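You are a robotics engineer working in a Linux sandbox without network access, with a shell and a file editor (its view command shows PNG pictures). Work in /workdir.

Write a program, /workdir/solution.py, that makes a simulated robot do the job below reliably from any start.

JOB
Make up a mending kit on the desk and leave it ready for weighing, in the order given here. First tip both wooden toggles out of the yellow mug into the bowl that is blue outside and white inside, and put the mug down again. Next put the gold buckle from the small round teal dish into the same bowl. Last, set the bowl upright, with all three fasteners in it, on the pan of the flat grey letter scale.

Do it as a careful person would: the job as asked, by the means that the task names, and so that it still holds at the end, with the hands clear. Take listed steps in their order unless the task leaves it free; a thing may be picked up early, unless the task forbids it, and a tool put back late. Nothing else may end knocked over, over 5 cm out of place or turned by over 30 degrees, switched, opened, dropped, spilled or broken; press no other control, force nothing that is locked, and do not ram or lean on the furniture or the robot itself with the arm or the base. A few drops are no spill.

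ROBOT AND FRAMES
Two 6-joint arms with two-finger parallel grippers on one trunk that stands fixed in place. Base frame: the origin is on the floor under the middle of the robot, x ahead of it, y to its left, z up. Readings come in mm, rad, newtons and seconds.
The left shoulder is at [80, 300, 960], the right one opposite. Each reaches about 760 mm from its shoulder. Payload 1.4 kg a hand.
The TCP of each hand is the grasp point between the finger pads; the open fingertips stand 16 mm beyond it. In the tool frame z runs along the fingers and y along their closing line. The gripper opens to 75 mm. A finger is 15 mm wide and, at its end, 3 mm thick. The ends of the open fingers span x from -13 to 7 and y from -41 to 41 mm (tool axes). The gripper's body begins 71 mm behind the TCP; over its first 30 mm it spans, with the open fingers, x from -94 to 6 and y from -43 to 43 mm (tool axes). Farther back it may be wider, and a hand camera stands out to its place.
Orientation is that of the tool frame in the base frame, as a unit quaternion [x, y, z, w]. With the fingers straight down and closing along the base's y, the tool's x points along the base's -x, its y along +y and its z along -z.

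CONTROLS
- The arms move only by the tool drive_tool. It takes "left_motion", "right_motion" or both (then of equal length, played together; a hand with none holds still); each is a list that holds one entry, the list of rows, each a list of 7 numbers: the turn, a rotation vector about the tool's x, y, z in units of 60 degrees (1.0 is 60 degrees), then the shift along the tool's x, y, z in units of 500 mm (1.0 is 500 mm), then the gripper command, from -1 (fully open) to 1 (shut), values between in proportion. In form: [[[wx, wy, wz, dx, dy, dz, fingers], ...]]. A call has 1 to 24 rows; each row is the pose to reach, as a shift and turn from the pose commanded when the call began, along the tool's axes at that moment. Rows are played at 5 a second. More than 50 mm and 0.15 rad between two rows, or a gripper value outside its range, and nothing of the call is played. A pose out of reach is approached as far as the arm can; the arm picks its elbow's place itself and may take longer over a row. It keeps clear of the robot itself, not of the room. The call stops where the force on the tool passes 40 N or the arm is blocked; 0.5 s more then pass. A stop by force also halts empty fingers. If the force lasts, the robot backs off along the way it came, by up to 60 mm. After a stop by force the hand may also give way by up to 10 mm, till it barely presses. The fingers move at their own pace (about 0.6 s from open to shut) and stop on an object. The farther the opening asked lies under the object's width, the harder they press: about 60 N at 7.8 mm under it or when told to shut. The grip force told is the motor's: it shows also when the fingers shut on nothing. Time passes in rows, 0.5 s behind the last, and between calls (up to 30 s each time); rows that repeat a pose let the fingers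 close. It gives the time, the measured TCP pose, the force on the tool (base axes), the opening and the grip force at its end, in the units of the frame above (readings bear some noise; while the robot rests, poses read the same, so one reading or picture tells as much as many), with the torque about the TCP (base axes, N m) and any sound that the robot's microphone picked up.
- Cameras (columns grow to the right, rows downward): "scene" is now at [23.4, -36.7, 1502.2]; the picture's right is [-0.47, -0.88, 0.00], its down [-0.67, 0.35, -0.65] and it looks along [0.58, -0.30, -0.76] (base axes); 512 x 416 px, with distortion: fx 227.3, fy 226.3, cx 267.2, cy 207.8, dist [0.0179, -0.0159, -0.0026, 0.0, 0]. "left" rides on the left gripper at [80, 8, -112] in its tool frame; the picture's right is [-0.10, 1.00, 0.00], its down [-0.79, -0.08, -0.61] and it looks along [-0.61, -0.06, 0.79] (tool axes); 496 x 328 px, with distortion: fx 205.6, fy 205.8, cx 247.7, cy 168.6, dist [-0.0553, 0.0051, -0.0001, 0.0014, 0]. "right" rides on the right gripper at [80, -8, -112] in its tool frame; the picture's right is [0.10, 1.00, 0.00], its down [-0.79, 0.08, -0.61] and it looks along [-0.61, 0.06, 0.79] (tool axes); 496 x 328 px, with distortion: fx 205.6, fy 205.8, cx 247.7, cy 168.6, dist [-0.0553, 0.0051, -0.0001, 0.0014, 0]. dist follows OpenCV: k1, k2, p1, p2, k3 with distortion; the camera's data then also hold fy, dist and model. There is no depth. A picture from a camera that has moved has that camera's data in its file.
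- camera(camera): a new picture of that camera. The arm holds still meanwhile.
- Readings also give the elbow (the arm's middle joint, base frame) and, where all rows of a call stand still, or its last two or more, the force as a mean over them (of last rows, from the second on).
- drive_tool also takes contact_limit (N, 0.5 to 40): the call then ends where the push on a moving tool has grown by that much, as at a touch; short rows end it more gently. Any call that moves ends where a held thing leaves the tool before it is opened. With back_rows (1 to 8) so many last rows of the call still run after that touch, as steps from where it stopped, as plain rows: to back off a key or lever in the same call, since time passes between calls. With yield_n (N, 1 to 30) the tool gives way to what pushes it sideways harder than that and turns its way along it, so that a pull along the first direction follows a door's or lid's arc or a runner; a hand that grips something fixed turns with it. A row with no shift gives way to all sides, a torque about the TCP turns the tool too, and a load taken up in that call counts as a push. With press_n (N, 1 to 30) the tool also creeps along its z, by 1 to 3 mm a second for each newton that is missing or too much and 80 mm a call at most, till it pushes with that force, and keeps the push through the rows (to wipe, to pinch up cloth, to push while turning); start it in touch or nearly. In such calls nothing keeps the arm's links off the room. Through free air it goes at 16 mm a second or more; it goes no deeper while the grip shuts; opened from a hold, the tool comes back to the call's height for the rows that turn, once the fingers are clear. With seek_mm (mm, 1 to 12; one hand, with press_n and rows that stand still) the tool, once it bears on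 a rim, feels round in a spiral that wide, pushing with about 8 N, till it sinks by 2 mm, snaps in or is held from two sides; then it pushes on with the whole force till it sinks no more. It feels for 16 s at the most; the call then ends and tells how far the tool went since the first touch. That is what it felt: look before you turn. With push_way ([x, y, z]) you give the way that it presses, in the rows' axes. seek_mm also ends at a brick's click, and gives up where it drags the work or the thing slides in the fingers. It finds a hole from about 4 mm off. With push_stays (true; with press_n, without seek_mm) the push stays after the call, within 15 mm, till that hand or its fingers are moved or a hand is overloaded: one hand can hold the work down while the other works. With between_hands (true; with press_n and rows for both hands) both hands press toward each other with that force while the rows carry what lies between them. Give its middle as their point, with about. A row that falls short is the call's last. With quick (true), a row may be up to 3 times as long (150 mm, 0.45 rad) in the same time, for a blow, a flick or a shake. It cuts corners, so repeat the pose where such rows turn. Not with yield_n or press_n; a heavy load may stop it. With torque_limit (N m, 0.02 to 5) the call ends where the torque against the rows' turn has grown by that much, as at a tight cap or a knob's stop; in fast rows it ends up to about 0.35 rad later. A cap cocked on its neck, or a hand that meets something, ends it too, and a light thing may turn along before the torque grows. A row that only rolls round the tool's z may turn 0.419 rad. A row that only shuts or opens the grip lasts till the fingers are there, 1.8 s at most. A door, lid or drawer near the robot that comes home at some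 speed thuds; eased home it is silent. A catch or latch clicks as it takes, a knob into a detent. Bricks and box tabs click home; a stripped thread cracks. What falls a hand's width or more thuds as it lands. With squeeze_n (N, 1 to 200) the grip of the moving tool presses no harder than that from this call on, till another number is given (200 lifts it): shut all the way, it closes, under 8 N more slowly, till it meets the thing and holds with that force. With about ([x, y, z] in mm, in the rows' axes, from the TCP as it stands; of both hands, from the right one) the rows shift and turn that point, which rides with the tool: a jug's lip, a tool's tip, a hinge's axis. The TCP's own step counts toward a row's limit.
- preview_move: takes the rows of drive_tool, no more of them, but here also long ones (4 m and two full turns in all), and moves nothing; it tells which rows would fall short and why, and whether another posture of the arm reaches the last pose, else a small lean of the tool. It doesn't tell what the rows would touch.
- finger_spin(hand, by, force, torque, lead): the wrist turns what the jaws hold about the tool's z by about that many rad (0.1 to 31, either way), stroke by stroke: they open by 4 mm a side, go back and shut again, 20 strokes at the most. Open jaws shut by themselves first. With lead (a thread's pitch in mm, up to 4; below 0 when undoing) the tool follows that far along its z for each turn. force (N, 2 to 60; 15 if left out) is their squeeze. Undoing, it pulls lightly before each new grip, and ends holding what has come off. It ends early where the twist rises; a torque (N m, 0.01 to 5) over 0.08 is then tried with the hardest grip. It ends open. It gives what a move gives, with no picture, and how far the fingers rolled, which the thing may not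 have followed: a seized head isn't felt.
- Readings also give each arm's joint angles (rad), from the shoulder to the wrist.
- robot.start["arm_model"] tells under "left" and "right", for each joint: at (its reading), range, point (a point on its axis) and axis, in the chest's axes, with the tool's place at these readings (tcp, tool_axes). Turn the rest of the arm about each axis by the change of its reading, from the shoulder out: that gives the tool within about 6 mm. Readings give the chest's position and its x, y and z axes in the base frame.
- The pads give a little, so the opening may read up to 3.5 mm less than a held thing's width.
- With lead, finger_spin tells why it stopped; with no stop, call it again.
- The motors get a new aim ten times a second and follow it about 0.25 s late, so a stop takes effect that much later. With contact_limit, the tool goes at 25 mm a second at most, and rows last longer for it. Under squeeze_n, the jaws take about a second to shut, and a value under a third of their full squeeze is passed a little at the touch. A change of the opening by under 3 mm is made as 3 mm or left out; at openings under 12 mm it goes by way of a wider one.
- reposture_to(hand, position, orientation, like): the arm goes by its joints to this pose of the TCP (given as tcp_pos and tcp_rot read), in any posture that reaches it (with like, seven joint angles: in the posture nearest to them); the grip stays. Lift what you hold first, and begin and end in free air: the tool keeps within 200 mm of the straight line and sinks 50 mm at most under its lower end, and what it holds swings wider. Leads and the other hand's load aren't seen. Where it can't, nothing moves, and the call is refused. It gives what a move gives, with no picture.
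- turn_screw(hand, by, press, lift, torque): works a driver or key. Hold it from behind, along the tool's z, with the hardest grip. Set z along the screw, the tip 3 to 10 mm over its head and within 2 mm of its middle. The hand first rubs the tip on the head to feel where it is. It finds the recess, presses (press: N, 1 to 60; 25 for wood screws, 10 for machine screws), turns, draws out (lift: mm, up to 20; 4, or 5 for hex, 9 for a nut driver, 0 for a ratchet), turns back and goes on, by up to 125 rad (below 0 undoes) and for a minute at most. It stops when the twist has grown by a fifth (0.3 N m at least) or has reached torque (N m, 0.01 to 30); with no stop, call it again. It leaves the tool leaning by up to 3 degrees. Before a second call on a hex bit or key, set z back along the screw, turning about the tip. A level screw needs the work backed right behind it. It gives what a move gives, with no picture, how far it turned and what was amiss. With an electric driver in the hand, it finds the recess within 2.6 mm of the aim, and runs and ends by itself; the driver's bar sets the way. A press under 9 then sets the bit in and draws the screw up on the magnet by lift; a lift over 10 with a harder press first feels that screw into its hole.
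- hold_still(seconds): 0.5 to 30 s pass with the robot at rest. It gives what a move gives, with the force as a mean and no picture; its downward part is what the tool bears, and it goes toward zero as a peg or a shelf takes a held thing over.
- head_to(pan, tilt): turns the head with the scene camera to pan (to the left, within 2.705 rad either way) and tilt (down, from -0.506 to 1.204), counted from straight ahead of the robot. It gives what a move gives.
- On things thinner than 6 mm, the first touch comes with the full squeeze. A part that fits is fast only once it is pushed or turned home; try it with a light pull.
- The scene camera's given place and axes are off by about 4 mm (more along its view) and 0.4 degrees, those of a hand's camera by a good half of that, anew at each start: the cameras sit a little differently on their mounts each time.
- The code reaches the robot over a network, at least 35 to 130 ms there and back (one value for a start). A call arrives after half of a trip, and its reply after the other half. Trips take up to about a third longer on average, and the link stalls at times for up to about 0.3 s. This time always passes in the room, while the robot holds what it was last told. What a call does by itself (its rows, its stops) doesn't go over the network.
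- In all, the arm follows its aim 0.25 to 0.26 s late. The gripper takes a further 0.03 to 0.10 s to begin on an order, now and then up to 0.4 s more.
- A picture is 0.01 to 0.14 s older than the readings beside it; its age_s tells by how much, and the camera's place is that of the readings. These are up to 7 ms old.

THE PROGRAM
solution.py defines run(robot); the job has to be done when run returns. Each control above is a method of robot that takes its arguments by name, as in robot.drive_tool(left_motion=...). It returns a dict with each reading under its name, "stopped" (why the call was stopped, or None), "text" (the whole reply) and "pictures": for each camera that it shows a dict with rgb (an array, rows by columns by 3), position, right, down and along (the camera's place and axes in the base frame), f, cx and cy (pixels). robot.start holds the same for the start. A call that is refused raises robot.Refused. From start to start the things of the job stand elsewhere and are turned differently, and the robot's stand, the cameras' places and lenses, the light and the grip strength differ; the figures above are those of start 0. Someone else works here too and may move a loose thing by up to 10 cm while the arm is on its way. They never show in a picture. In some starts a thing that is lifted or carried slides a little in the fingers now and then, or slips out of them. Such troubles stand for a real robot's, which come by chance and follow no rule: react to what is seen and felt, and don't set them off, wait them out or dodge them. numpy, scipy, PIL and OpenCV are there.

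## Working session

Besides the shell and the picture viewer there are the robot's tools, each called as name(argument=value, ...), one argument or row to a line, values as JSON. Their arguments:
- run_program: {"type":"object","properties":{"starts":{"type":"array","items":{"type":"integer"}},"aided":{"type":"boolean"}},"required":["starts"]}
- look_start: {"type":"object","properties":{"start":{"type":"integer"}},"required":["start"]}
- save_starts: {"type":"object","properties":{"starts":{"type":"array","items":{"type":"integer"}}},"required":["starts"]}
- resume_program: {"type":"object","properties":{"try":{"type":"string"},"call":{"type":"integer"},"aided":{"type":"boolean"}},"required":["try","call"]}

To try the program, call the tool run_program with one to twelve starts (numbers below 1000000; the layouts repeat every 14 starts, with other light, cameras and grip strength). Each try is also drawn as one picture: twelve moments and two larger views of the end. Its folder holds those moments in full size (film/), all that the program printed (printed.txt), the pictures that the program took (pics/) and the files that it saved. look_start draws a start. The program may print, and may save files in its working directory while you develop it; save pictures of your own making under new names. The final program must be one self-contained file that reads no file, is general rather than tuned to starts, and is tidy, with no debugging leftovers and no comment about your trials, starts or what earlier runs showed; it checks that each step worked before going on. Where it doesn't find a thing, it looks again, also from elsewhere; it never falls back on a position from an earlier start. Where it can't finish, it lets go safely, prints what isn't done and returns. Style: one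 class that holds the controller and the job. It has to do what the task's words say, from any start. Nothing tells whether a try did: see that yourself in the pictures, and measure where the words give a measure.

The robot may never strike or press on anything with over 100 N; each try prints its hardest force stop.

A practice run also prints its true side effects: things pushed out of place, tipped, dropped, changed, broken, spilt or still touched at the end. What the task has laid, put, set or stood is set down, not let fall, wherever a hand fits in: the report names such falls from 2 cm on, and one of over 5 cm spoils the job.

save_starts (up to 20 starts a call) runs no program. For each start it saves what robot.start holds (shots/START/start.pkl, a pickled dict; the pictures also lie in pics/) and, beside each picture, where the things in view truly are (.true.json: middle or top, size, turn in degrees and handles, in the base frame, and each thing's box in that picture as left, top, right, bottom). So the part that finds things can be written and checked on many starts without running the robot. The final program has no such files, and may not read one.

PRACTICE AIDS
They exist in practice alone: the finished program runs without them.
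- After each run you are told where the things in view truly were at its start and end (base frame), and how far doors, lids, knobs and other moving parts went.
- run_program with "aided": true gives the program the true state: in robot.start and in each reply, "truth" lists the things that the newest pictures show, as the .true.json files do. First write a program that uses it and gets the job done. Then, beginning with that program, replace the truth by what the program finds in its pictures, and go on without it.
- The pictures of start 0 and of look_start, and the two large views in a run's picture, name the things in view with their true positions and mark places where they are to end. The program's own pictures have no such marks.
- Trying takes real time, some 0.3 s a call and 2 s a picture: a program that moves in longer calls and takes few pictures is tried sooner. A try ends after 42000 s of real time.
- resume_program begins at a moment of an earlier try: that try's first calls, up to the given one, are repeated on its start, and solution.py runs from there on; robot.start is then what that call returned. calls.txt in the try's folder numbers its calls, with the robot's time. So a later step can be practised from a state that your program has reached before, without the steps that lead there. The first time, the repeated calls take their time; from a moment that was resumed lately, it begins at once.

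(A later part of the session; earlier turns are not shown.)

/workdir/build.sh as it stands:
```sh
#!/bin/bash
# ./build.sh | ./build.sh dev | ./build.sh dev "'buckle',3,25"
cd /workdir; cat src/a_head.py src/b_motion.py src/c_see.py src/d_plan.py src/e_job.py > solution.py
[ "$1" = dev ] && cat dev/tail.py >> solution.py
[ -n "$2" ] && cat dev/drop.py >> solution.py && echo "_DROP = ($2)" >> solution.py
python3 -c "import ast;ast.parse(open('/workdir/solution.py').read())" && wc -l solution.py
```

```bash
cd /workdir && cat src/e_job.py; cat dev/tail.py dev/drop.py
```

```text
    # ------------------------------------------------------------------ handling

    def swung(self, hand, toward, most):
        """An arm's first joint angles, with only its base turned toward some others."""
        joints = self.home[hand] + self.offsets(hand)
        joints[0] += np.clip(toward[0] - joints[0], -most, most)
        return joints

    def resting(self, hand):
        """The joint angles at which an arm waits, or will wait once it is parked."""
        return self.swung(hand, self.joints(hand), rad(7))

    def gate(self, hand, toward):
        """The pose through which a hand comes and goes, clear of whatever it waits beside."""
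        return tool_at(hand, self.swung(hand, toward, rad(22)))

    def park(self, hand):
        """Take an arm back, the way that it came, to near its first place."""
        if hand in self.at_work:
            self.opening[hand] = FULL_OPENING
            for goal in self.gate(hand, self.joints(hand)), tool_at(hand, self.resting(hand)):
                self.follow(hand, self.route(hand, goal, land=False))
            self.at_work.remove(hand)

    def unfold(self, hand):
        """Move a hand straight outward if its camera is close to the arm's base."""
        tool, base = self.aimed_tool(hand), self.aim[hand][0]
        room = np.linalg.norm((carried(tool, HAND_CAMERA[None])[0] - ARM_BASE[hand])[:2])
        if room < BASE_RADIUS + 45:
            way = BASE_RADIUS + 75 - room
            self.slide(hand, shift(way * np.cos(base), way * np.sin(base), 0) @ tool, step=30)
            self.home[hand] = self.aim[hand]

    def travel(self, hand, goal):
        """Take a hand to a tool pose, and the other one out of its way."""
        self.park(other_than(hand))
        if hand not in self.at_work:
            self.at_work.add(hand)
            self.unfold(hand)
            gate = self.gate(hand, joints_for(hand, goal))
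            self.follow(hand, self.route(hand, gate, land=False), pause=0)
        self.follow(hand, self.route(hand, goal))

    def choose(self, plan):
        """The hand that suits a plan best, with a liking for the one that is at work."""
        return min(HANDS, key=lambda hand: (plan(hand)[0] + self.mishaps[hand]
                                            - 1.5 * (hand in self.at_work)))

    def require(self, *names):
        for name in names:
            if name not in self.things:
                raise RuntimeError(f'the {name} was not found')

    def survey(self):
        """Find the things; where one does not show, look from elsewhere."""
        pan, tilt = self.reading['head pan, tilt']
        missing = {'scale', *RIMS} - self.look('scene', everywhere=True)['seen']
        for hand in HANDS:
            if missing & RIMS.keys():
                missing -= self.look(hand, everywhere=True)['seen']
        for turned in (0.5, -0.5, 1.1, -1.1):
            if missing:
                self.reading = self.robot.head_to(pan=float(np.clip(pan + turned, -2.7, 2.7)),
                                                  tilt=0.9)
                missing -= self.look('scene', everywhere=True)['seen']
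        if abs(self.reading['head pan, tilt'][0] - pan) > 0.1:
            self.reading = self.robot.head_to(pan=float(pan), tilt=float(tilt))
        for hand in HANDS:
            if missing:
                self.travel(hand, shift(0, 0, 60) @ self.gate(hand, [pan]))
                for camera in ('scene', hand):
                    missing -= self.look(camera, everywhere=True)['seen']
                self.park(hand)

    def inspect(self, name, hand=None, slope=rad(42), side=0.):
        """A hand camera's view of a thing from close by, following it if it has been moved."""
        for further in (0, 0, 0.7, -0.7):
            point = self.things[name][:3, 3] + (0, 0, 0.6 * RIMS.get(name, (0, 0))[1])

            def plan(hand):
                return self.plan_view(hand, point, slope, side + further)

            looker = hand if hand and plan(hand)[0] < IMPOSSIBLE else self.choose(plan)
            cost, tools = plan(looker)
            if cost >= IMPOSSIBLE:
                break
            self.opening[looker] = FULL_OPENING
            self.travel(looker, tools[0])
            view = self.look(looker)
            if not self.shows(view, name):
                self.look('scene')
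            elif np.linalg.norm(self.things[name][:2, 3] - point[:2]) < 45:
                return view
        raise RuntimeError(f'the {name} does not show from close by')

    def sighted(self, hand, name):
        """Look for a thing and correct its place. One that a load is to go to may be hidden
        under that load, as long as it shows nowhere else."""
        scene = self.look('scene')
        if self.held[hand] and (self.shows(scene, name) or self.hides(scene, name)):
            return True
        return self.shows(self.look(hand), name) or self.shows(scene, name)

    def close_in(self, hand, name, plan):
        """Go to a plan's first pose, till the thing is seen to lie as planned. Gives its poses."""
        for _ in range(4):
            cost, tools = plan(hand)
            if cost >= IMPOSSIBLE:
                raise RuntimeError(f'the {hand} hand cannot get at the {name}')
            planned_for, load = self.things[name], self.held[hand]
            self.travel(hand, tools[0])
            if np.linalg.norm(self.lag(hand)) > 24:
                raise RuntimeError(f'something holds the {hand} arm back')
            self.settle(hand)
            if not self.sighted(hand, name):
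                raise RuntimeError(f'the {name} is lost from sight')
            corrected = self.things[name] @ np.linalg.inv(planned_for) @ tools
            if load:
                self.gauge(hand)
                corrected = corrected @ load[1] @ np.linalg.inv(self.held[hand][1])
            change = np.linalg.solve(tools[-1], corrected[-1])
            if np.linalg.norm(change[:3, 3]) < 12 and np.linalg.norm(rotation_vector(change)) < 0.1:
                self.slide(hand, corrected[0])
                return corrected
        raise RuntimeError(f'the {name} does not stay in its place')

    def approach(self, name, plan):
        """Look at a thing from close by and bring the hand that suits the plan before it.
        Gives that hand and the pose of its grasp."""
        for _ in range(3):
            hand = self.choose(plan)
            tool = plan(hand)[1][-1]
            side = bearing_of(tool[:, 2] - tool[:, 0]) - bearing_of(tool[:3, 3] - ARM_BASE[hand])
            self.inspect(name, hand, side=np.clip(wrapped(side) / 2, -0.5, 0.5))
            if self.choose(plan) != hand:
                hand = other_than(hand)
                self.inspect(name, hand)
            inspected, self.opening[hand] = self.things[name], FULL_OPENING
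            tools = self.close_in(hand, name, plan)
            if np.linalg.norm((self.things[name] - inspected)[:3, 3]) < 25:
                return hand, tools[-1]
        raise RuntimeError(f'the {name} does not stay in its place')

    def pick_up(self, name, plan):
        """Grasp a thing and lift it a little. Gives the hand that holds it."""
        hand, tool = self.approach(name, plan)
        tool = self.reach_in(hand, name, tool)
        self.fingers(hand, 0)
        self.held[hand] = name, np.linalg.solve(tool, self.things[name])
        self.check_hold(hand)
        grasp, width = self.grasp(hand), self.width(hand)
        self.slide(hand, shift(0, 0, LIFT) @ tool, step=6)
        self.check_hold(hand)
        self.gauge(hand)
        slid = np.linalg.solve(grasp, self.grasp(hand))[:3, 3]
        if np.linalg.norm(slid) > 11 and slid[2] < 0 or self.width(hand) < width - 3:
            raise RuntimeError(f'the {name} has slid in the fingers')
        self.settle(hand, 7)
        return hand

    def reach_in(self, hand, name, tool):
        """Bring the open fingers round a thing. Gives the pose of the grasp, corrected."""
        grasp = np.linalg.solve(self.things[name], tool)
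        if name == 'buckle':
            return self.straddle(hand, tool, np.abs(grasp[:2, 1]) @ BUCKLE_SIZE)
        self.fingers(hand, WORK_OPENING, pause=2)
        self.slide(hand, tool, step=8)
        self.settle(hand)
        if name == 'mug' and self.shows(self.look(hand), name):
            if np.linalg.norm((self.things[name] @ grasp - tool)[:3, 3]) > 14:
                raise RuntimeError('the mug is not between the fingers')
            tool = self.things[name] @ grasp
            self.slide(hand, tool)
            self.settle(hand)
        return tool

    def straddle(self, hand, tool, width):
        """Stand the fingertips close beside a flat thing of some width, on what it lies on."""
        self.fingers(hand, width + 2 * PINCH_ROOM, pause=2)
        self.slide(hand, shift(0, 0, 7) @ tool, step=8)
        self.settle(hand)
        self.touch_down(hand)
        self.fingers(hand, width + PINCH_ROOM, pause=2)
        self.touch_down(hand)
        return shift(0, 0, (self.tool(hand) - tool)[2, 3]) @ tool

    def holds(self, hand):
        return SHUT < self.width(hand) < WIDEST_GRIPS[self.held[hand][0]]

    def check_hold(self, hand):
        if not self.holds(hand):
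            raise RuntimeError(f'the {hand} hand has no hold of the {self.held[hand][0]}')

    def set_down(self, hand, tool):
        """Lower a held thing till it stands, let it take its own weight, let go and back off."""
        self.slide(hand, shift(0, 0, -4) @ tool, step=5)
        self.check_hold(hand)
        name, place = self.held[hand][0], self.held_pose(hand)
        self.held[hand], self.trim[hand] = None, np.zeros(6)
        self.follow(hand, [self.joints(hand)])
        if name in RIMS:
            place[2, 3] = self.ground(place)
            self.note_place(name, place, 6.)
        self.withdraw(hand)

    def withdraw(self, hand, opening=WORK_OPENING):
        """Open the fingers, gently at first, unless they are shut on nothing. Draw them back
        or, where that lacks room, upward."""
        if self.width(hand) > SHUT:
            self.fingers(hand, min(self.width(hand) + 10, opening))
            self.fingers(hand, opening, pause=2)
        ways = np.array([way_in(self.aimed_tool(hand))[:1], way_down(self.aimed_tool(hand), 45)[:1]])
        cost = self.strain(hand, ways, None, ['desk', 'scale', *RIMS]) + (0, 4)
        self.slide(hand, *cheapest(np.minimum(cost, IMPOSSIBLE), ways)[1], step=10)

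    def put_back(self, hand):
        above, tool = self.plan_return(hand)[1]
        if np.linalg.norm((tool - self.tool(hand))[:3, 3]) > 40:
            self.travel(hand, above)
            self.settle(hand, 4)
            self.gauge(hand)
            above, tool = self.plan_return(hand)[1]
            self.slide(hand, above)
        self.set_down(hand, tool)

    def let_go(self):
        """After trouble: set down what is still held, free the fingers, and clear the view."""
        for hand in list(self.at_work):
            if self.held[hand]:
                self.fingers(hand, 0)
            if self.held[hand] and self.holds(hand):
                self.put_back(hand)
            else:
                if self.held[hand]:
                    self.note_loss(hand)
                self.withdraw(hand, self.opening[hand] or WORK_OPENING)
            self.park(hand)
            self.anchor(hand)

    def note_loss(self, hand):
        """A thing has left the fingers: it is to be looked for under them."""
        name, pose = self.held[hand][0], self.held_pose(hand)
        self.held[hand] = None
        pose[2, 3] = self.ground(pose)
        if name == 'buckle':
            self.things[name], self.buckle_in_dish = shift(*pose[:3, 3]), None
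        else:
            self.note_place(name, pose, 30.)

    # ------------------------------------------------------------------ the job

    def tip_toggles(self):
        self.require('mug', 'bowl')
        hand = self.pick_up('mug', self.plan_mug)
        self.slide(hand, shift(0, 0, RIMS['bowl'][1] + 10 - LIFT) @ self.aimed_tool(hand), pause=0)
        tools = self.close_in(hand, 'bowl', lambda hand: self.plan_tipping(hand, self.grasp(hand)))
        joints = joints_for(hand, tools)
        self.follow(hand, joints, pause=5)
        self.follow(hand, joints[::-2])
        self.put_back(hand)

    def lay_buckle(self):
        self.require('dish', 'bowl')
        hand = self.pick_up('buckle', self.plan_buckle)
        cost, tools = self.plan_upending(hand)
        if cost < IMPOSSIBLE:
            self.travel(hand, tools[0])
        self.slide(hand, *self.close_in(hand, 'bowl', self.plan_laying)[1:], step=22, pause=0)
        self.check_hold(hand)
        self.held[hand] = None
        self.withdraw(hand, self.width(hand) + 14)

    def weigh_bowl(self):
        self.require('bowl', 'scale')
        hand = self.pick_up('bowl', self.plan_bowl)
        tools = self.close_in(
            hand, 'scale', lambda hand: self.plan_weighing(hand, self.grasp(hand), self.tool(hand)))
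        self.set_down(hand, tools[-1])

    def look_into_bowl(self, buckle):
        """Whether the buckle, or else both toggles, show in the bowl from one of three sides."""
        self.require('bowl')
        for side in (0., 0.8, -0.8):
            view = self.inspect('bowl', slope=rad(62), side=side)
            toggles, gold = self.bowl_contents(view)
            if gold if buckle else toggles >= 2:
                return True
        return False

    def toggles_are_in(self):
        return self.look_into_bowl(buckle=False)

    def buckle_is_in(self):
        return self.look_into_bowl(buckle=True)

    def bowl_is_on_pan(self):
        self.require('bowl', 'scale')
        self.inspect('bowl', slope=rad(50))
        self.look('scene')
        off = self.things['bowl'][:3, 3] - self.pan()
        return abs(off[2]) < 5 and np.linalg.norm(off) < 36

    def achieve(self, step, is_done):
        """Do a step till it is seen to be done, some times at the most."""
        troubled, self.mishaps = False, dict.fromkeys(HANDS, 0)
        for _ in range(6):
            try:
                if troubled:
                    self.let_go()
                    self.survey()
                    if is_done():
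                        return True
                step()
                if is_done():
                    return True
                troubled = False
            except (RuntimeError, self.robot.Refused) as trouble:
                print(f'Trouble: {trouble}')
                troubled = True
                for hand in self.at_work:
                    self.mishaps[hand] += 1
        return False

    def run(self):
        steps = [('tip both toggles into the bowl', self.tip_toggles, self.toggles_are_in),
                 ('put the buckle into the bowl', self.lay_buckle, self.buckle_is_in),
                 ('set the bowl on the scale', self.weigh_bowl, self.bowl_is_on_pan)]
        self.survey()
        while steps and self.achieve(*steps[0][1:]):
            steps.pop(0)
        if not steps:
            print('The mending kit stands on the scale.')
            return
        try:
            self.let_go()
        except (RuntimeError, self.robot.Refused) as trouble:
            print(f'Trouble: {trouble}')
        print('Not done: ' + '; '.join(step[0] for step in steps))


def run(robot):
    MendingKit(robot).run()


# ---- dev logging
import pickle as _pk, traceback as _tb, time as _time
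np.set_printoptions(precision=1, suppress=True, linewidth=200)
_log, _txt = [], []
def _say(*a): _txt.append(' '.join(str(x) for x in a))
class _Spy:
    def __init__(s, r): s._r = r; s.start = r.start; s.Refused = r.Refused; s.n = 0; s.truth = r.start.get('truth'); s.pics = 0
    def __getattr__(s, name):
        f = getattr(s._r, name)
        def call(**kw):
            s.n += 1
            out = f(**kw)
            if name == 'camera': s.truth = out.get('truth')
            if out.get('stopped'): _say('  STOP', s.n, out['text'][:400].replace('\n', ' | '))
            for l in out['text'].splitlines():
                if 'sound' in l or 'heard' in l or 'microphone' in l: _say('  SOUND', s.n, l)
            _log.append((name, kw, {k: v for k, v in out.items() if k != 'pictures'}))
            return out
        return call
_N = {'mug': 'mug', 'bowl': 'cereal bowl', 'dish': 'trinket dish', 'buckle': 'belt buckle', 'scale': 'letter scale pan'}
_views = []; _KEYS = ('rgb', 'position', 'right', 'down', 'along', 'f', 'fy', 'cx', 'cy', 'dist')
class _Dev(MendingKit):
    def look(self, camera, everywhere=False):
        state = self._state()
        v = MendingKit.look(self, camera, everywhere)
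        _views.append((self.robot.n, camera, everywhere, state, {k: v[k] for k in ('rgb', 'position', 'right', 'down', 'along', 'f', 'fy', 'cx', 'cy', 'dist') if k in v}, self.robot.truth))
        o = f'#{self.robot.n} look {camera}:'
        T = {t['name']: t for t in self.robot.truth or []}
        for n in sorted(v['seen']):
            p = self.pan() if n == 'scale' else self.things[n][:3, 3]
            t = T.get(_N[n])
            if t is None: o += f' {n}@{p[:2].round()}'; continue
            c = np.array((t.get('centre') or t['top'])[:2], float)
            y = rad(t.get('yaw', 0))
            if n == 'mug': c -= 19 * np.array([np.cos(y), np.sin(y)])
            o += f' {n}{(p[:2] - c).round()}'
            if n in ('mug', 'buckle'): o += '%+.0fdeg' % np.degrees(wrapped(bearing_of(self.things[n][:, 0]) - y))
        for k in ('scale', 'buckle', 'mugness'):
            if k in v: o += f' ({k} {v[k]:.2f})'
        _say(o)
        return v
    def bowl_contents(self, view):
        r = MendingKit.bowl_contents(self, view)
        _say('  contents', view.get('areas'), r); return r
    def find_buckle(self, view):
        r = MendingKit.find_buckle(self, view); _say('  buckle', r, '%.2f' % view['buckle'], self.things['buckle'][:3, 3].round()); return r
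    def fit_lines(self, view, *a):
        r = MendingKit.fit_lines(self, view, *a); view['fit'] = r[2].round(2).tolist(); return r
    def take_view(self, name):
        self._v = v = MendingKit.take_view(self, name); return v
    def gauge(self, hand):
        if self.held[hand][0] == 'buckle': return
        state = self._state(); a = self.grasp(hand); MendingKit.gauge(self, hand); v = self._v
        _views.append((self.robot.n, hand, 'gauge', state, {k: v[k] for k in _KEYS if k in v}, self.robot.truth))
        d = np.linalg.solve(a, self.grasp(hand)); T = {t['name']: t for t in self.robot.truth or []}
        _say(f'#{self.robot.n} GAUGE', d[:3, 3].round(), np.degrees(rotation_vector(d)).round(), 'tcp at', self.grasp(hand)[:3, 3].round(), v.get('fit'), 'tilt %.0f true %s' % (np.degrees(np.arccos(min(self.held_pose(hand)[2, 2], 1))), T.get(_N[self.held[hand][0]], {}).get('tilt')))
    def _state(self): return _pk.dumps({k: v for k, v in self.__dict__.items() if k not in ('robot', '_v')})
    def settle(self, hand, tolerance=2.5):
        e0 = (self.tool(hand) - self.aimed_tool(hand))[:3, 3]; n = self.robot.n
        MendingKit.settle(self, hand, tolerance)
        _say(f'#{n} settle {hand} {e0} -> {(self.tool(hand) - self.aimed_tool(hand))[:3, 3]} in {self.robot.n - n} tcp {self.tool(hand)[:3, 3].round()}')
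    def fingers(self, hand, opening, pause=3, **o):
        e0 = (self.tool(hand) - self.aimed_tool(hand))[:3, 3]
        MendingKit.fingers(self, hand, opening, pause, **o)
        _say(f"#{self.robot.n} fingers {hand} {opening:.0f} -> {self.width(hand)} err {e0} -> {(self.tool(hand) - self.aimed_tool(hand))[:3, 3]} F {self.reading.get(hand + '_wrist_force')}")
    def pick_up(self, name, plan):
        _say('PICK', name, 't', self.reading['clock']); h = MendingKit.pick_up(self, name, plan)
        _say('  offsets', h, np.degrees(self.offsets(h)), 'lean %.0f' % np.degrees(np.arccos(-self.tool(h)[2, 2])), 'w', self.width(h)); return h
    def send(self, hand, commands, **o):
        try: MendingKit.send(self, hand, commands, **o)
        finally: self.track(hand)
    _last = None; _where = {}
    def track(self, hand):
        T = {t['name']: t for t in self.reading.get('truth') or []}
        name = self.held[hand][0] if self.held[hand] else None
        for n in ('mug', 'bowl', 'dish', 'buckle', 'scale'):
            t = T.get(_N[n])
            if t is None: continue
            c = np.array(t.get('centre') or t['top'], float)
            if n == name: self._where.pop(n, None); continue
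            if n in self._where and np.linalg.norm(c - self._where[n]) > 6 and not (n == 'buckle' and name == 'bowl'):
                _say(f'  MOVED #{self.robot.n} {n} {c - self._where[n]} tcp-to-it {np.linalg.norm(self.tool(hand)[:3, 3] - c):.0f}')
            self._where[n] = c
        if name is None or _N[name] not in T: self._last = None if name is None else self._last; return
        t = T[_N[name]]; P = self.held_pose(hand)
        loc = np.linalg.solve(self.tool(hand), np.r_[np.array(t['centre']) + (self.things['bowl'][:3, 3] - np.array(T['cereal bowl']['centre']) if 0 else 0), 1])[:3]
        d = t.get('tilt', 0) - np.degrees(np.arccos(np.clip(P[2, 2], -1, 1)))
        if self._last is None or abs(d - self._last) > 4: _say(f'  INHAND #{self.robot.n} {name} tilt-off {d:.0f} loc {loc.round()} w {self.width(hand)}')
        self._last = d
    def let_go(self):
        _say('LET GO', self.robot.n); MendingKit.let_go(self)
def run(robot):
    k = _Dev(_Spy(robot))
    try: k.run()
    except Exception: print(_tb.format_exc()[-900:])
    finally:
        _say('END t', k.reading['clock'], 'calls', k.robot.n)
        open('log.txt', 'w').write('\n'.join(_txt) + '\n'); _pk.dump(_log, open('log.pkl', 'wb')); _pk.dump(_views, open('views.pkl', 'wb'))


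# ---- dev only: lets a thing fall once, to exercise the recovery
class _Dev(_Dev):
    _rows = 0; _dropped = False
    def follow(self, hand, path, pause=1):
        if not self._dropped and self.held[hand] and self.held[hand][0] == _DROP[0]:
            seed = int(self.robot.start['pictures']['scene']['rgb'].sum())
            at = np.random.default_rng(seed).integers(*_DROP[1:]) - self._rows
            self._rows += len(path)
            if at < len(path):
                self._dropped = True
                MendingKit.follow(self, hand, path[:max(at, 1)])
                P = self.held_pose(hand)
                print('DROP', _DROP[0], 'row', self._rows - len(path) + at, P[:3, 3].round(), 'tilt %.0f' % np.degrees(np.arccos(P[2, 2])))
                MendingKit.fingers(self, hand, 45, 4)
                raise RuntimeError('test drop')
        MendingKit.follow(self, hand, path, pause)
```

```bash
cd /workdir && cat runs/028_start155/printed.txt | head -30; sed -n '/PICK bowl/,$p' runs/028_start155/log.txt | head -60; grep -n "#13[0-9]\|#14[0-9]\|STOP" runs/028_start155/log.txt | cut -c1-500
```

```text
DROP buckle row 22 [366.  74. 825.] tilt 75
Trouble: test drop
Trouble: the left arm stopped: out of reach, approached as far as the arm can: row 4 (row 4: the arm would meet the robot's body; short by 5.0 mm and 0.0 rad)
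Trouble: the left arm stopped: out of reach, approached as far as the arm can: row 2 (row 2: the arm would meet the robot's body; short by 13.0 mm and 0.0 rad)
Trouble: the left hand has no hold of the buckle
Trouble: the right arm stopped: stopped in row 8 (right hand): the held thing left the tool; the commanded pose is now the measured one
The mending kit stands on the scale.
PICK bowl t 204.4
#132 look right: bowl[5. 1.] dish[ 2. -3.] mug[ 1. -0.]+2deg (mugness 0.92)
#133 settle right [-1.7 -0.1 -0.9] -> [-1.7 -0.1 -0.9] in 0 tcp [ 437. -179.  856.]
#134 look scene: bowl[ 3. -2.] dish[ 1. -2.] mug[ 3. -0.]+2deg scale[ 4. -3.] (scale 0.94) (mugness 0.77)
#135 look right: bowl[ 2. -1.] mug[ 3. -1.]+2deg (mugness 0.91)
#137 fingers right 46 -> 45.9 err [-1.9  0.3 -1.4] -> [-1.6 -0.9 -0.7] F [1.9, 0.0, -2.0]
#138 settle right [-0.9  0.1 -0.6] -> [-0.9  0.1 -0.6] in 0 tcp [ 473. -165.  811.]
#139 fingers right 0 -> 9.5 err [-0.9  0.1 -0.6] -> [0.5 0.5 0. ] F [-2.2, -1.7, 2.0]
  INHAND #140 bowl tilt-off 0 loc [24. 64. 21.] w 9.5
#141 GAUGE [-2.  2. -0.] [ 1. -1.  1.] tcp at [ 12. -67.  54.] [0.8] tilt 1 true 1
#141 settle right [-3.5 -0.2 -4.1] -> [-3.5 -0.2 -4.1] in 0 tcp [ 470. -166.  833.]
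  offsets right [ 0.6  1.2 -0.1 -0.9  1.5  0. ] lean 53 w 9.5
  STOP 142 clock: 221.2 | left_tcp_pos: [385.5, 221.1, 885.5] | left_tcp_rot: [0.002, 1.0, -0.002, -0.003] | left_wrist_force: [1.2, 0.1, -1.5] | left_wrist_torque: [-0.02, 0.0, 0.04] | left_gripper_width: 74.7 | left_grasp_force: 0.1 | left_joint angles: [0.209, 0.459, 0.0, 1.637, 1.051, 1.566, 0.206] | left_elbow: [194.0, 272.0, 1196.8] | right_tcp_pos: [581.8, -129.3, 909.9] | right_tcp_rot: [-0.024, 0.87, 0.14, 0.472] | right
  INHAND #142 bowl tilt-off -5 loc [127.  20.  13.] w 0.0
LET GO 142
#143 fingers right 0 -> 0.0 err [0. 0. 0.] -> [ 0.3 -0.5  0.2] F [-0.1, 0.3, -0.6]
#148 look scene: bowl[ 4. -2.] dish[ 2. -1.] mug[3. 0.]+2deg scale[ 4. -3.] (scale 0.93) (mugness 0.67)
#151 look left: bowl[ 5. -2.] mug[ 4. -2.]+2deg (mugness 0.45)
#152 look scene: bowl[ 5. -2.] dish[ 3. -1.] mug[ 4. -1.]+2deg (scale 0.42) (mugness 0.72)
PICK bowl t 235.9
#154 look left: bowl[ 5. -3.] mug[ 5. -2.]+2deg (mugness 0.45)
#155 settle left [ -1.2   0.  -10.2] -> [-1.3  0.6 -1.9] in 2 tcp [522.  -8. 855.]
#158 look scene: bowl[ 5. -3.] dish[ 4. -1.] mug[ 4. -2.]+2deg scale[ 4. -3.] (scale 0.66) (mugness 0.67)
#159 look left: bowl[ 5. -2.]
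#161 fingers left 46 -> 45.7 err [-1.  -0.9 -1.9] -> [-1.3  0.2 -2.4] F [0.8, -1.1, -1.9]
#162 settle left [-1.5  0.7 -1.8] -> [-1.5  0.7 -1.8] in 0 tcp [553. -32. 810.]
  MOVED #163 bowl [-6.  5.  1.] tcp-to-it 71
#163 fingers left 0 -> 10.1 err [-1.5  0.7 -1.8] -> [-0.8  0.5 -1.5] F [-4.0, 2.3, 1.2]
  INHAND #164 bowl tilt-off 1 loc [ 27. -65.  13.] w 10.1
#165 GAUGE [-3.  1.  3.] [-3. -0. -1.] tcp at [33. 63. 52.] [0.58] tilt 2 true 2
#165 settle left [ -3.3   2.6 -12.9] -> [-0.5  1.3 -1.1] in 1 tcp [554. -31. 836.]
  offsets left [-1.1  0.3  0.5 -2.5 -2.6 -1.2] lean 53 w 10.1
#167 settle left [-3.4  3.4 -6. ] -> [ 0.1  1.3 -4. ] in 4 tcp [703.  81. 848.]
#172 look scene: dish[ 3. -2.] mug[ 4. -1.]+2deg scale[ 9. -4.] (scale 0.77) (mugness 0.81)
#173 GAUGE [-2.  0.  1.] [1. 0. 0.] tcp at [35. 62. 53.] [0.82] tilt 0 true 0
#177 fingers left 20 -> 20.2 err [-0.6  0.6 -2.3] -> [-0.5 -0.5 -1.6] F [0.8, -0.5, 0.2]
#178 fingers left 46 -> 46.1 err [-0.5 -0.5 -1.6] -> [-0.6 -0.9 -1.6] F [0.6, -0.1, 0.6]
#181 look left: bowl[ 5. -2.] mug[ 4. -2.]+2deg (mugness 0.92)
#182 look scene: bowl[ 5. -3.] dish[ 3. -2.] mug[ 4. -2.]+2deg scale[ 6. -3.] (scale 0.78) (mugness 0.81)
END t 272.5 calls 182
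97:#130 look right: bowl[3. 0.] dish[ 3. -3.] mug[ 3. -1.]+2deg (mugness 0.91)
100:#132 look right: bowl[5. 1.] dish[ 2. -3.] mug[ 1. -0.]+2deg (mugness 0.92)
101:#133 settle right [-1.7 -0.1 -0.9] -> [-1.7 -0.1 -0.9] in 0 tcp [ 437. -179.  856.]
102:#134 look scene: bowl[ 3. -2.] dish[ 1. -2.] mug[ 3. -0.]+2deg scale[ 4. -3.] (scale 0.94) (mugness 0.77)
103:#135 look right: bowl[ 2. -1.] mug[ 3. -1.]+2deg (mugness 0.91)
104:#137 fingers right 46 -> 45.9 err [-1.9  0.3 -1.4] -> [-1.6 -0.9 -0.7] F [1.9, 0.0, -2.0]
105:#138 settle right [-0.9  0.1 -0.6] -> [-0.9  0.1 -0.6] in 0 tcp [ 473. -165.  811.]
106:#139 fingers right 0 -> 9.5 err [-0.9  0.1 -0.6] -> [0.5 0.5 0. ] F [-2.2, -1.7, 2.0]
107:  INHAND #140 bowl tilt-off 0 loc [24. 64. 21.] w 9.5
108:#141 GAUGE [-2.  2. -0.] [ 1. -1.  1.] tcp at [ 12. -67.  54.] [0.8] tilt 1 true 1
109:#141 settle right [-3.5 -0.2 -4.1] -> [-3.5 -0.2 -4.1] in 0 tcp [ 470. -166.  833.]
111:  STOP 142 clock: 221.2 | left_tcp_pos: [385.5, 221.1, 885.5] | left_tcp_rot: [0.002, 1.0, -0.002, -0.003] | left_wrist_force: [1.2, 0.1, -1.5] | left_wrist_torque: [-0.02, 0.0, 0.04] | left_gripper_width: 74.7 | left_grasp_force: 0.1 | left_joint angles: [0.209, 0.459, 0.0, 1.637, 1.051, 1.566, 0.206] | left_elbow: [194.0, 272.0, 1196.8] | right_tcp_pos: [581.8, -129.3, 909.9] | right_tcp_rot: [-0.024, 0.87, 0.14, 0.472] | right
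112:  INHAND #142 bowl tilt-off -5 loc [127.  20.  13.] w 0.0
114:#143 fingers right 0 -> 0.0 err [0. 0. 0.] -> [ 0.3 -0.5  0.2] F [-0.1, 0.3, -0.6]
115:#148 look scene: bowl[ 4. -2.] dish[ 2. -1.] mug[3. 0.]+2deg scale[ 4. -3.] (scale 0.93) (mugness 0.67)
```

```bash
cd /workdir && head -45 runs/028_start151/log.txt | cut -c1-220; sed -n 28,42p runs/028_start151/calls.txt | cut -c1-200
```

```text
#1 look scene: bowl[ -6. -12.] dish[ -7. -11.] mug[ -6. -12.]-31deg scale[ -5. -15.] (scale 0.85) (mugness 0.88)
PICK mug t 0.0
#4 look right: mug[-2. -8.]+1deg (mugness 0.91)
#5 settle right [-0.3  0.2 -4.2] -> [-1.4  0.5 -1.7] in 1 tcp [ 532. -350.  865.]
#7 look scene: bowl[-3. -9.] dish[-5. -8.] mug[-2. -9.]+1deg scale[ -2. -10.] (scale 0.87) (mugness 0.86)
#8 look right: bowl[-3. -7.] mug[-4. -7.]+1deg (mugness 0.94)
#10 fingers right 46 -> 46.1 err [ 1.  -1.   0.5] -> [ 1.  -0.9  0.5] F [3.8, -0.3, -0.8]
#11 settle right [ 0.6 -0.5  2.7] -> [-1.1  0.6 -1.3] in 2 tcp [ 559. -322.  820.]
#14 look right: bowl[-3. -7.] mug[-5. -6.]+1deg (mugness 0.95)
#15 settle right [-1.2 -0.  -1.6] -> [-1.2 -0.  -1.6] in 0 tcp [ 558. -322.  819.]
#16 fingers right 0 -> 13.4 err [-1.2 -0.  -1.6] -> [-1.3 -0.1 -1.5] F [-1.2, -0.1, 1.6]
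  INHAND #17 mug tilt-off -0 loc [-23.  -0.  52.] w 13.4
#18 GAUGE [2. 0. 1.] [-1. -0. -1.] tcp at [67. -0. 59.] [0.95] tilt 0 true 0
#18 settle right [ 1.1  0.9 -2.7] -> [ 1.1  0.9 -2.7] in 0 tcp [ 560. -321.  843.]
  offsets right [-1.   0.2  0.3  0.6 -0.9  3.2] lean 52 w 13.4
#20 settle right [-0.2  1.1 -3. ] -> [-0.3 -0.1 -1.5] in 1 tcp [ 490. -241.  943.]
#22 look scene: bowl[-5. -7.] dish[-5. -5.] scale[ -2. -10.] (scale 0.85)
#23 GAUGE [-0.  0.  0.] [-0. -0. -0.] tcp at [66. -0. 59.] [1.02] tilt 60 true 60
#28 settle right [ 2.4 -1.1  2.6] -> [ 2.4 -1.1  2.6] in 0 tcp [ 561. -323.  847.]
#29 GAUGE [ 0.  0. -0.] [-0.  0.  1.] tcp at [67. -1. 59.] [0.98] tilt 2 true 1
#33 fingers right 23 -> 23.5 err [-0.4 -0.5 -0.9] -> [-0.4 -0.4 -0.9] F [-0.4, 0.0, 1.1]
#34 fingers right 46 -> 46.3 err [-0.4 -0.4 -0.9] -> [-0.4 -0.4 -0.9] F [0.1, 0.4, 0.5]
  MOVED #36 mug [ 16. -92.   0.] tcp-to-it 304
#37 look right: bowl[-5. -5.] dish[-4. -5.] mug[-9. -8.]+8deg (mugness 0.95)
  contents (536, 0) (2, np.False_)
PICK buckle t 53.6
#39 look right: bowl[-4. -7.] dish[-5. -5.]
  buckle True 0.72 [347.  26. 764.]
#40 settle right [-0.9 -1.   2.1] -> [-0.9 -1.   2.1] in 0 tcp [348.  26. 847.]
#41 look scene: dish[-6. -5.] mug[-4. -6.]+4deg scale[-10.  -4.] (scale 0.75) (mugness 0.82)
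#42 look right: bowl[-4. -7.] dish[-6. -4.]
  buckle True 0.87 [345.  26. 764.]
#44 fingers right 40 -> 40.1 err [ 0.  -0.5  2.7] -> [-0.1 -0.6  2.5] F [-1.8, 0.1, 1.3]
#45 settle right [-0.4  0.1  1.7] -> [-0.4  0.1  1.7] in 0 tcp [343.  25. 789.]
#48 fingers right 32 -> 32.2 err [ 0.1 -0.1 10.5] -> [-0.4  0.9 10.4] F [-3.4, -4.5, 3.6]
#49 fingers right 0 -> 23.0 err [-0.4  0.9 10.4] -> [ 0.3  1.2 10.4] F [2.9, 4.1, 5.8]
  INHAND #50 buckle tilt-off -0 loc [-11.  -2.  18.] w 23.0
#50 settle right [-2.8 -1.7 -3.6] -> [-2.8 -1.7 -3.6] in 0 tcp [341.  23. 804.]
  offsets right [-0.8 -0.1  0.5  1.4 -0.8  2.3] lean 6 w 23.0
  INHAND #53 buckle tilt-off -69 loc [ 58.  74. 103.] w 45.1
LET GO 53
#54 fingers right 0 -> 0.0 err [-0.8 -2.2 -0.9] -> [-0.  -1.9  0.2] F [0.8, 1.4, -2.1]
#59 look scene: bowl[-5. -6.] dish[-5. -4.] scale[-3. -7.] (scale 0.86)
#60 look left: dish[-5. -4.]
#61 look right: bowl[-5. -4.] dish[-4. -6.]
28 41.2 s drive_tool
29 41.3 s camera
30 42.4 s drive_tool
31 44.4 s drive_tool
32 45.4 s drive_tool
33 46.7 s drive_tool
34 47.9 s drive_tool
35 50.1 s drive_tool
36 53.6 s drive_tool
37 53.7 s camera
38 56.8 s drive_tool
39 56.9 s camera
40 61.4 s drive_tool
41 61.4 s camera
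42 61.7 s camera
```

```bash
cd /workdir && ./build.sh dev
```

```text
1544 solution.py
```

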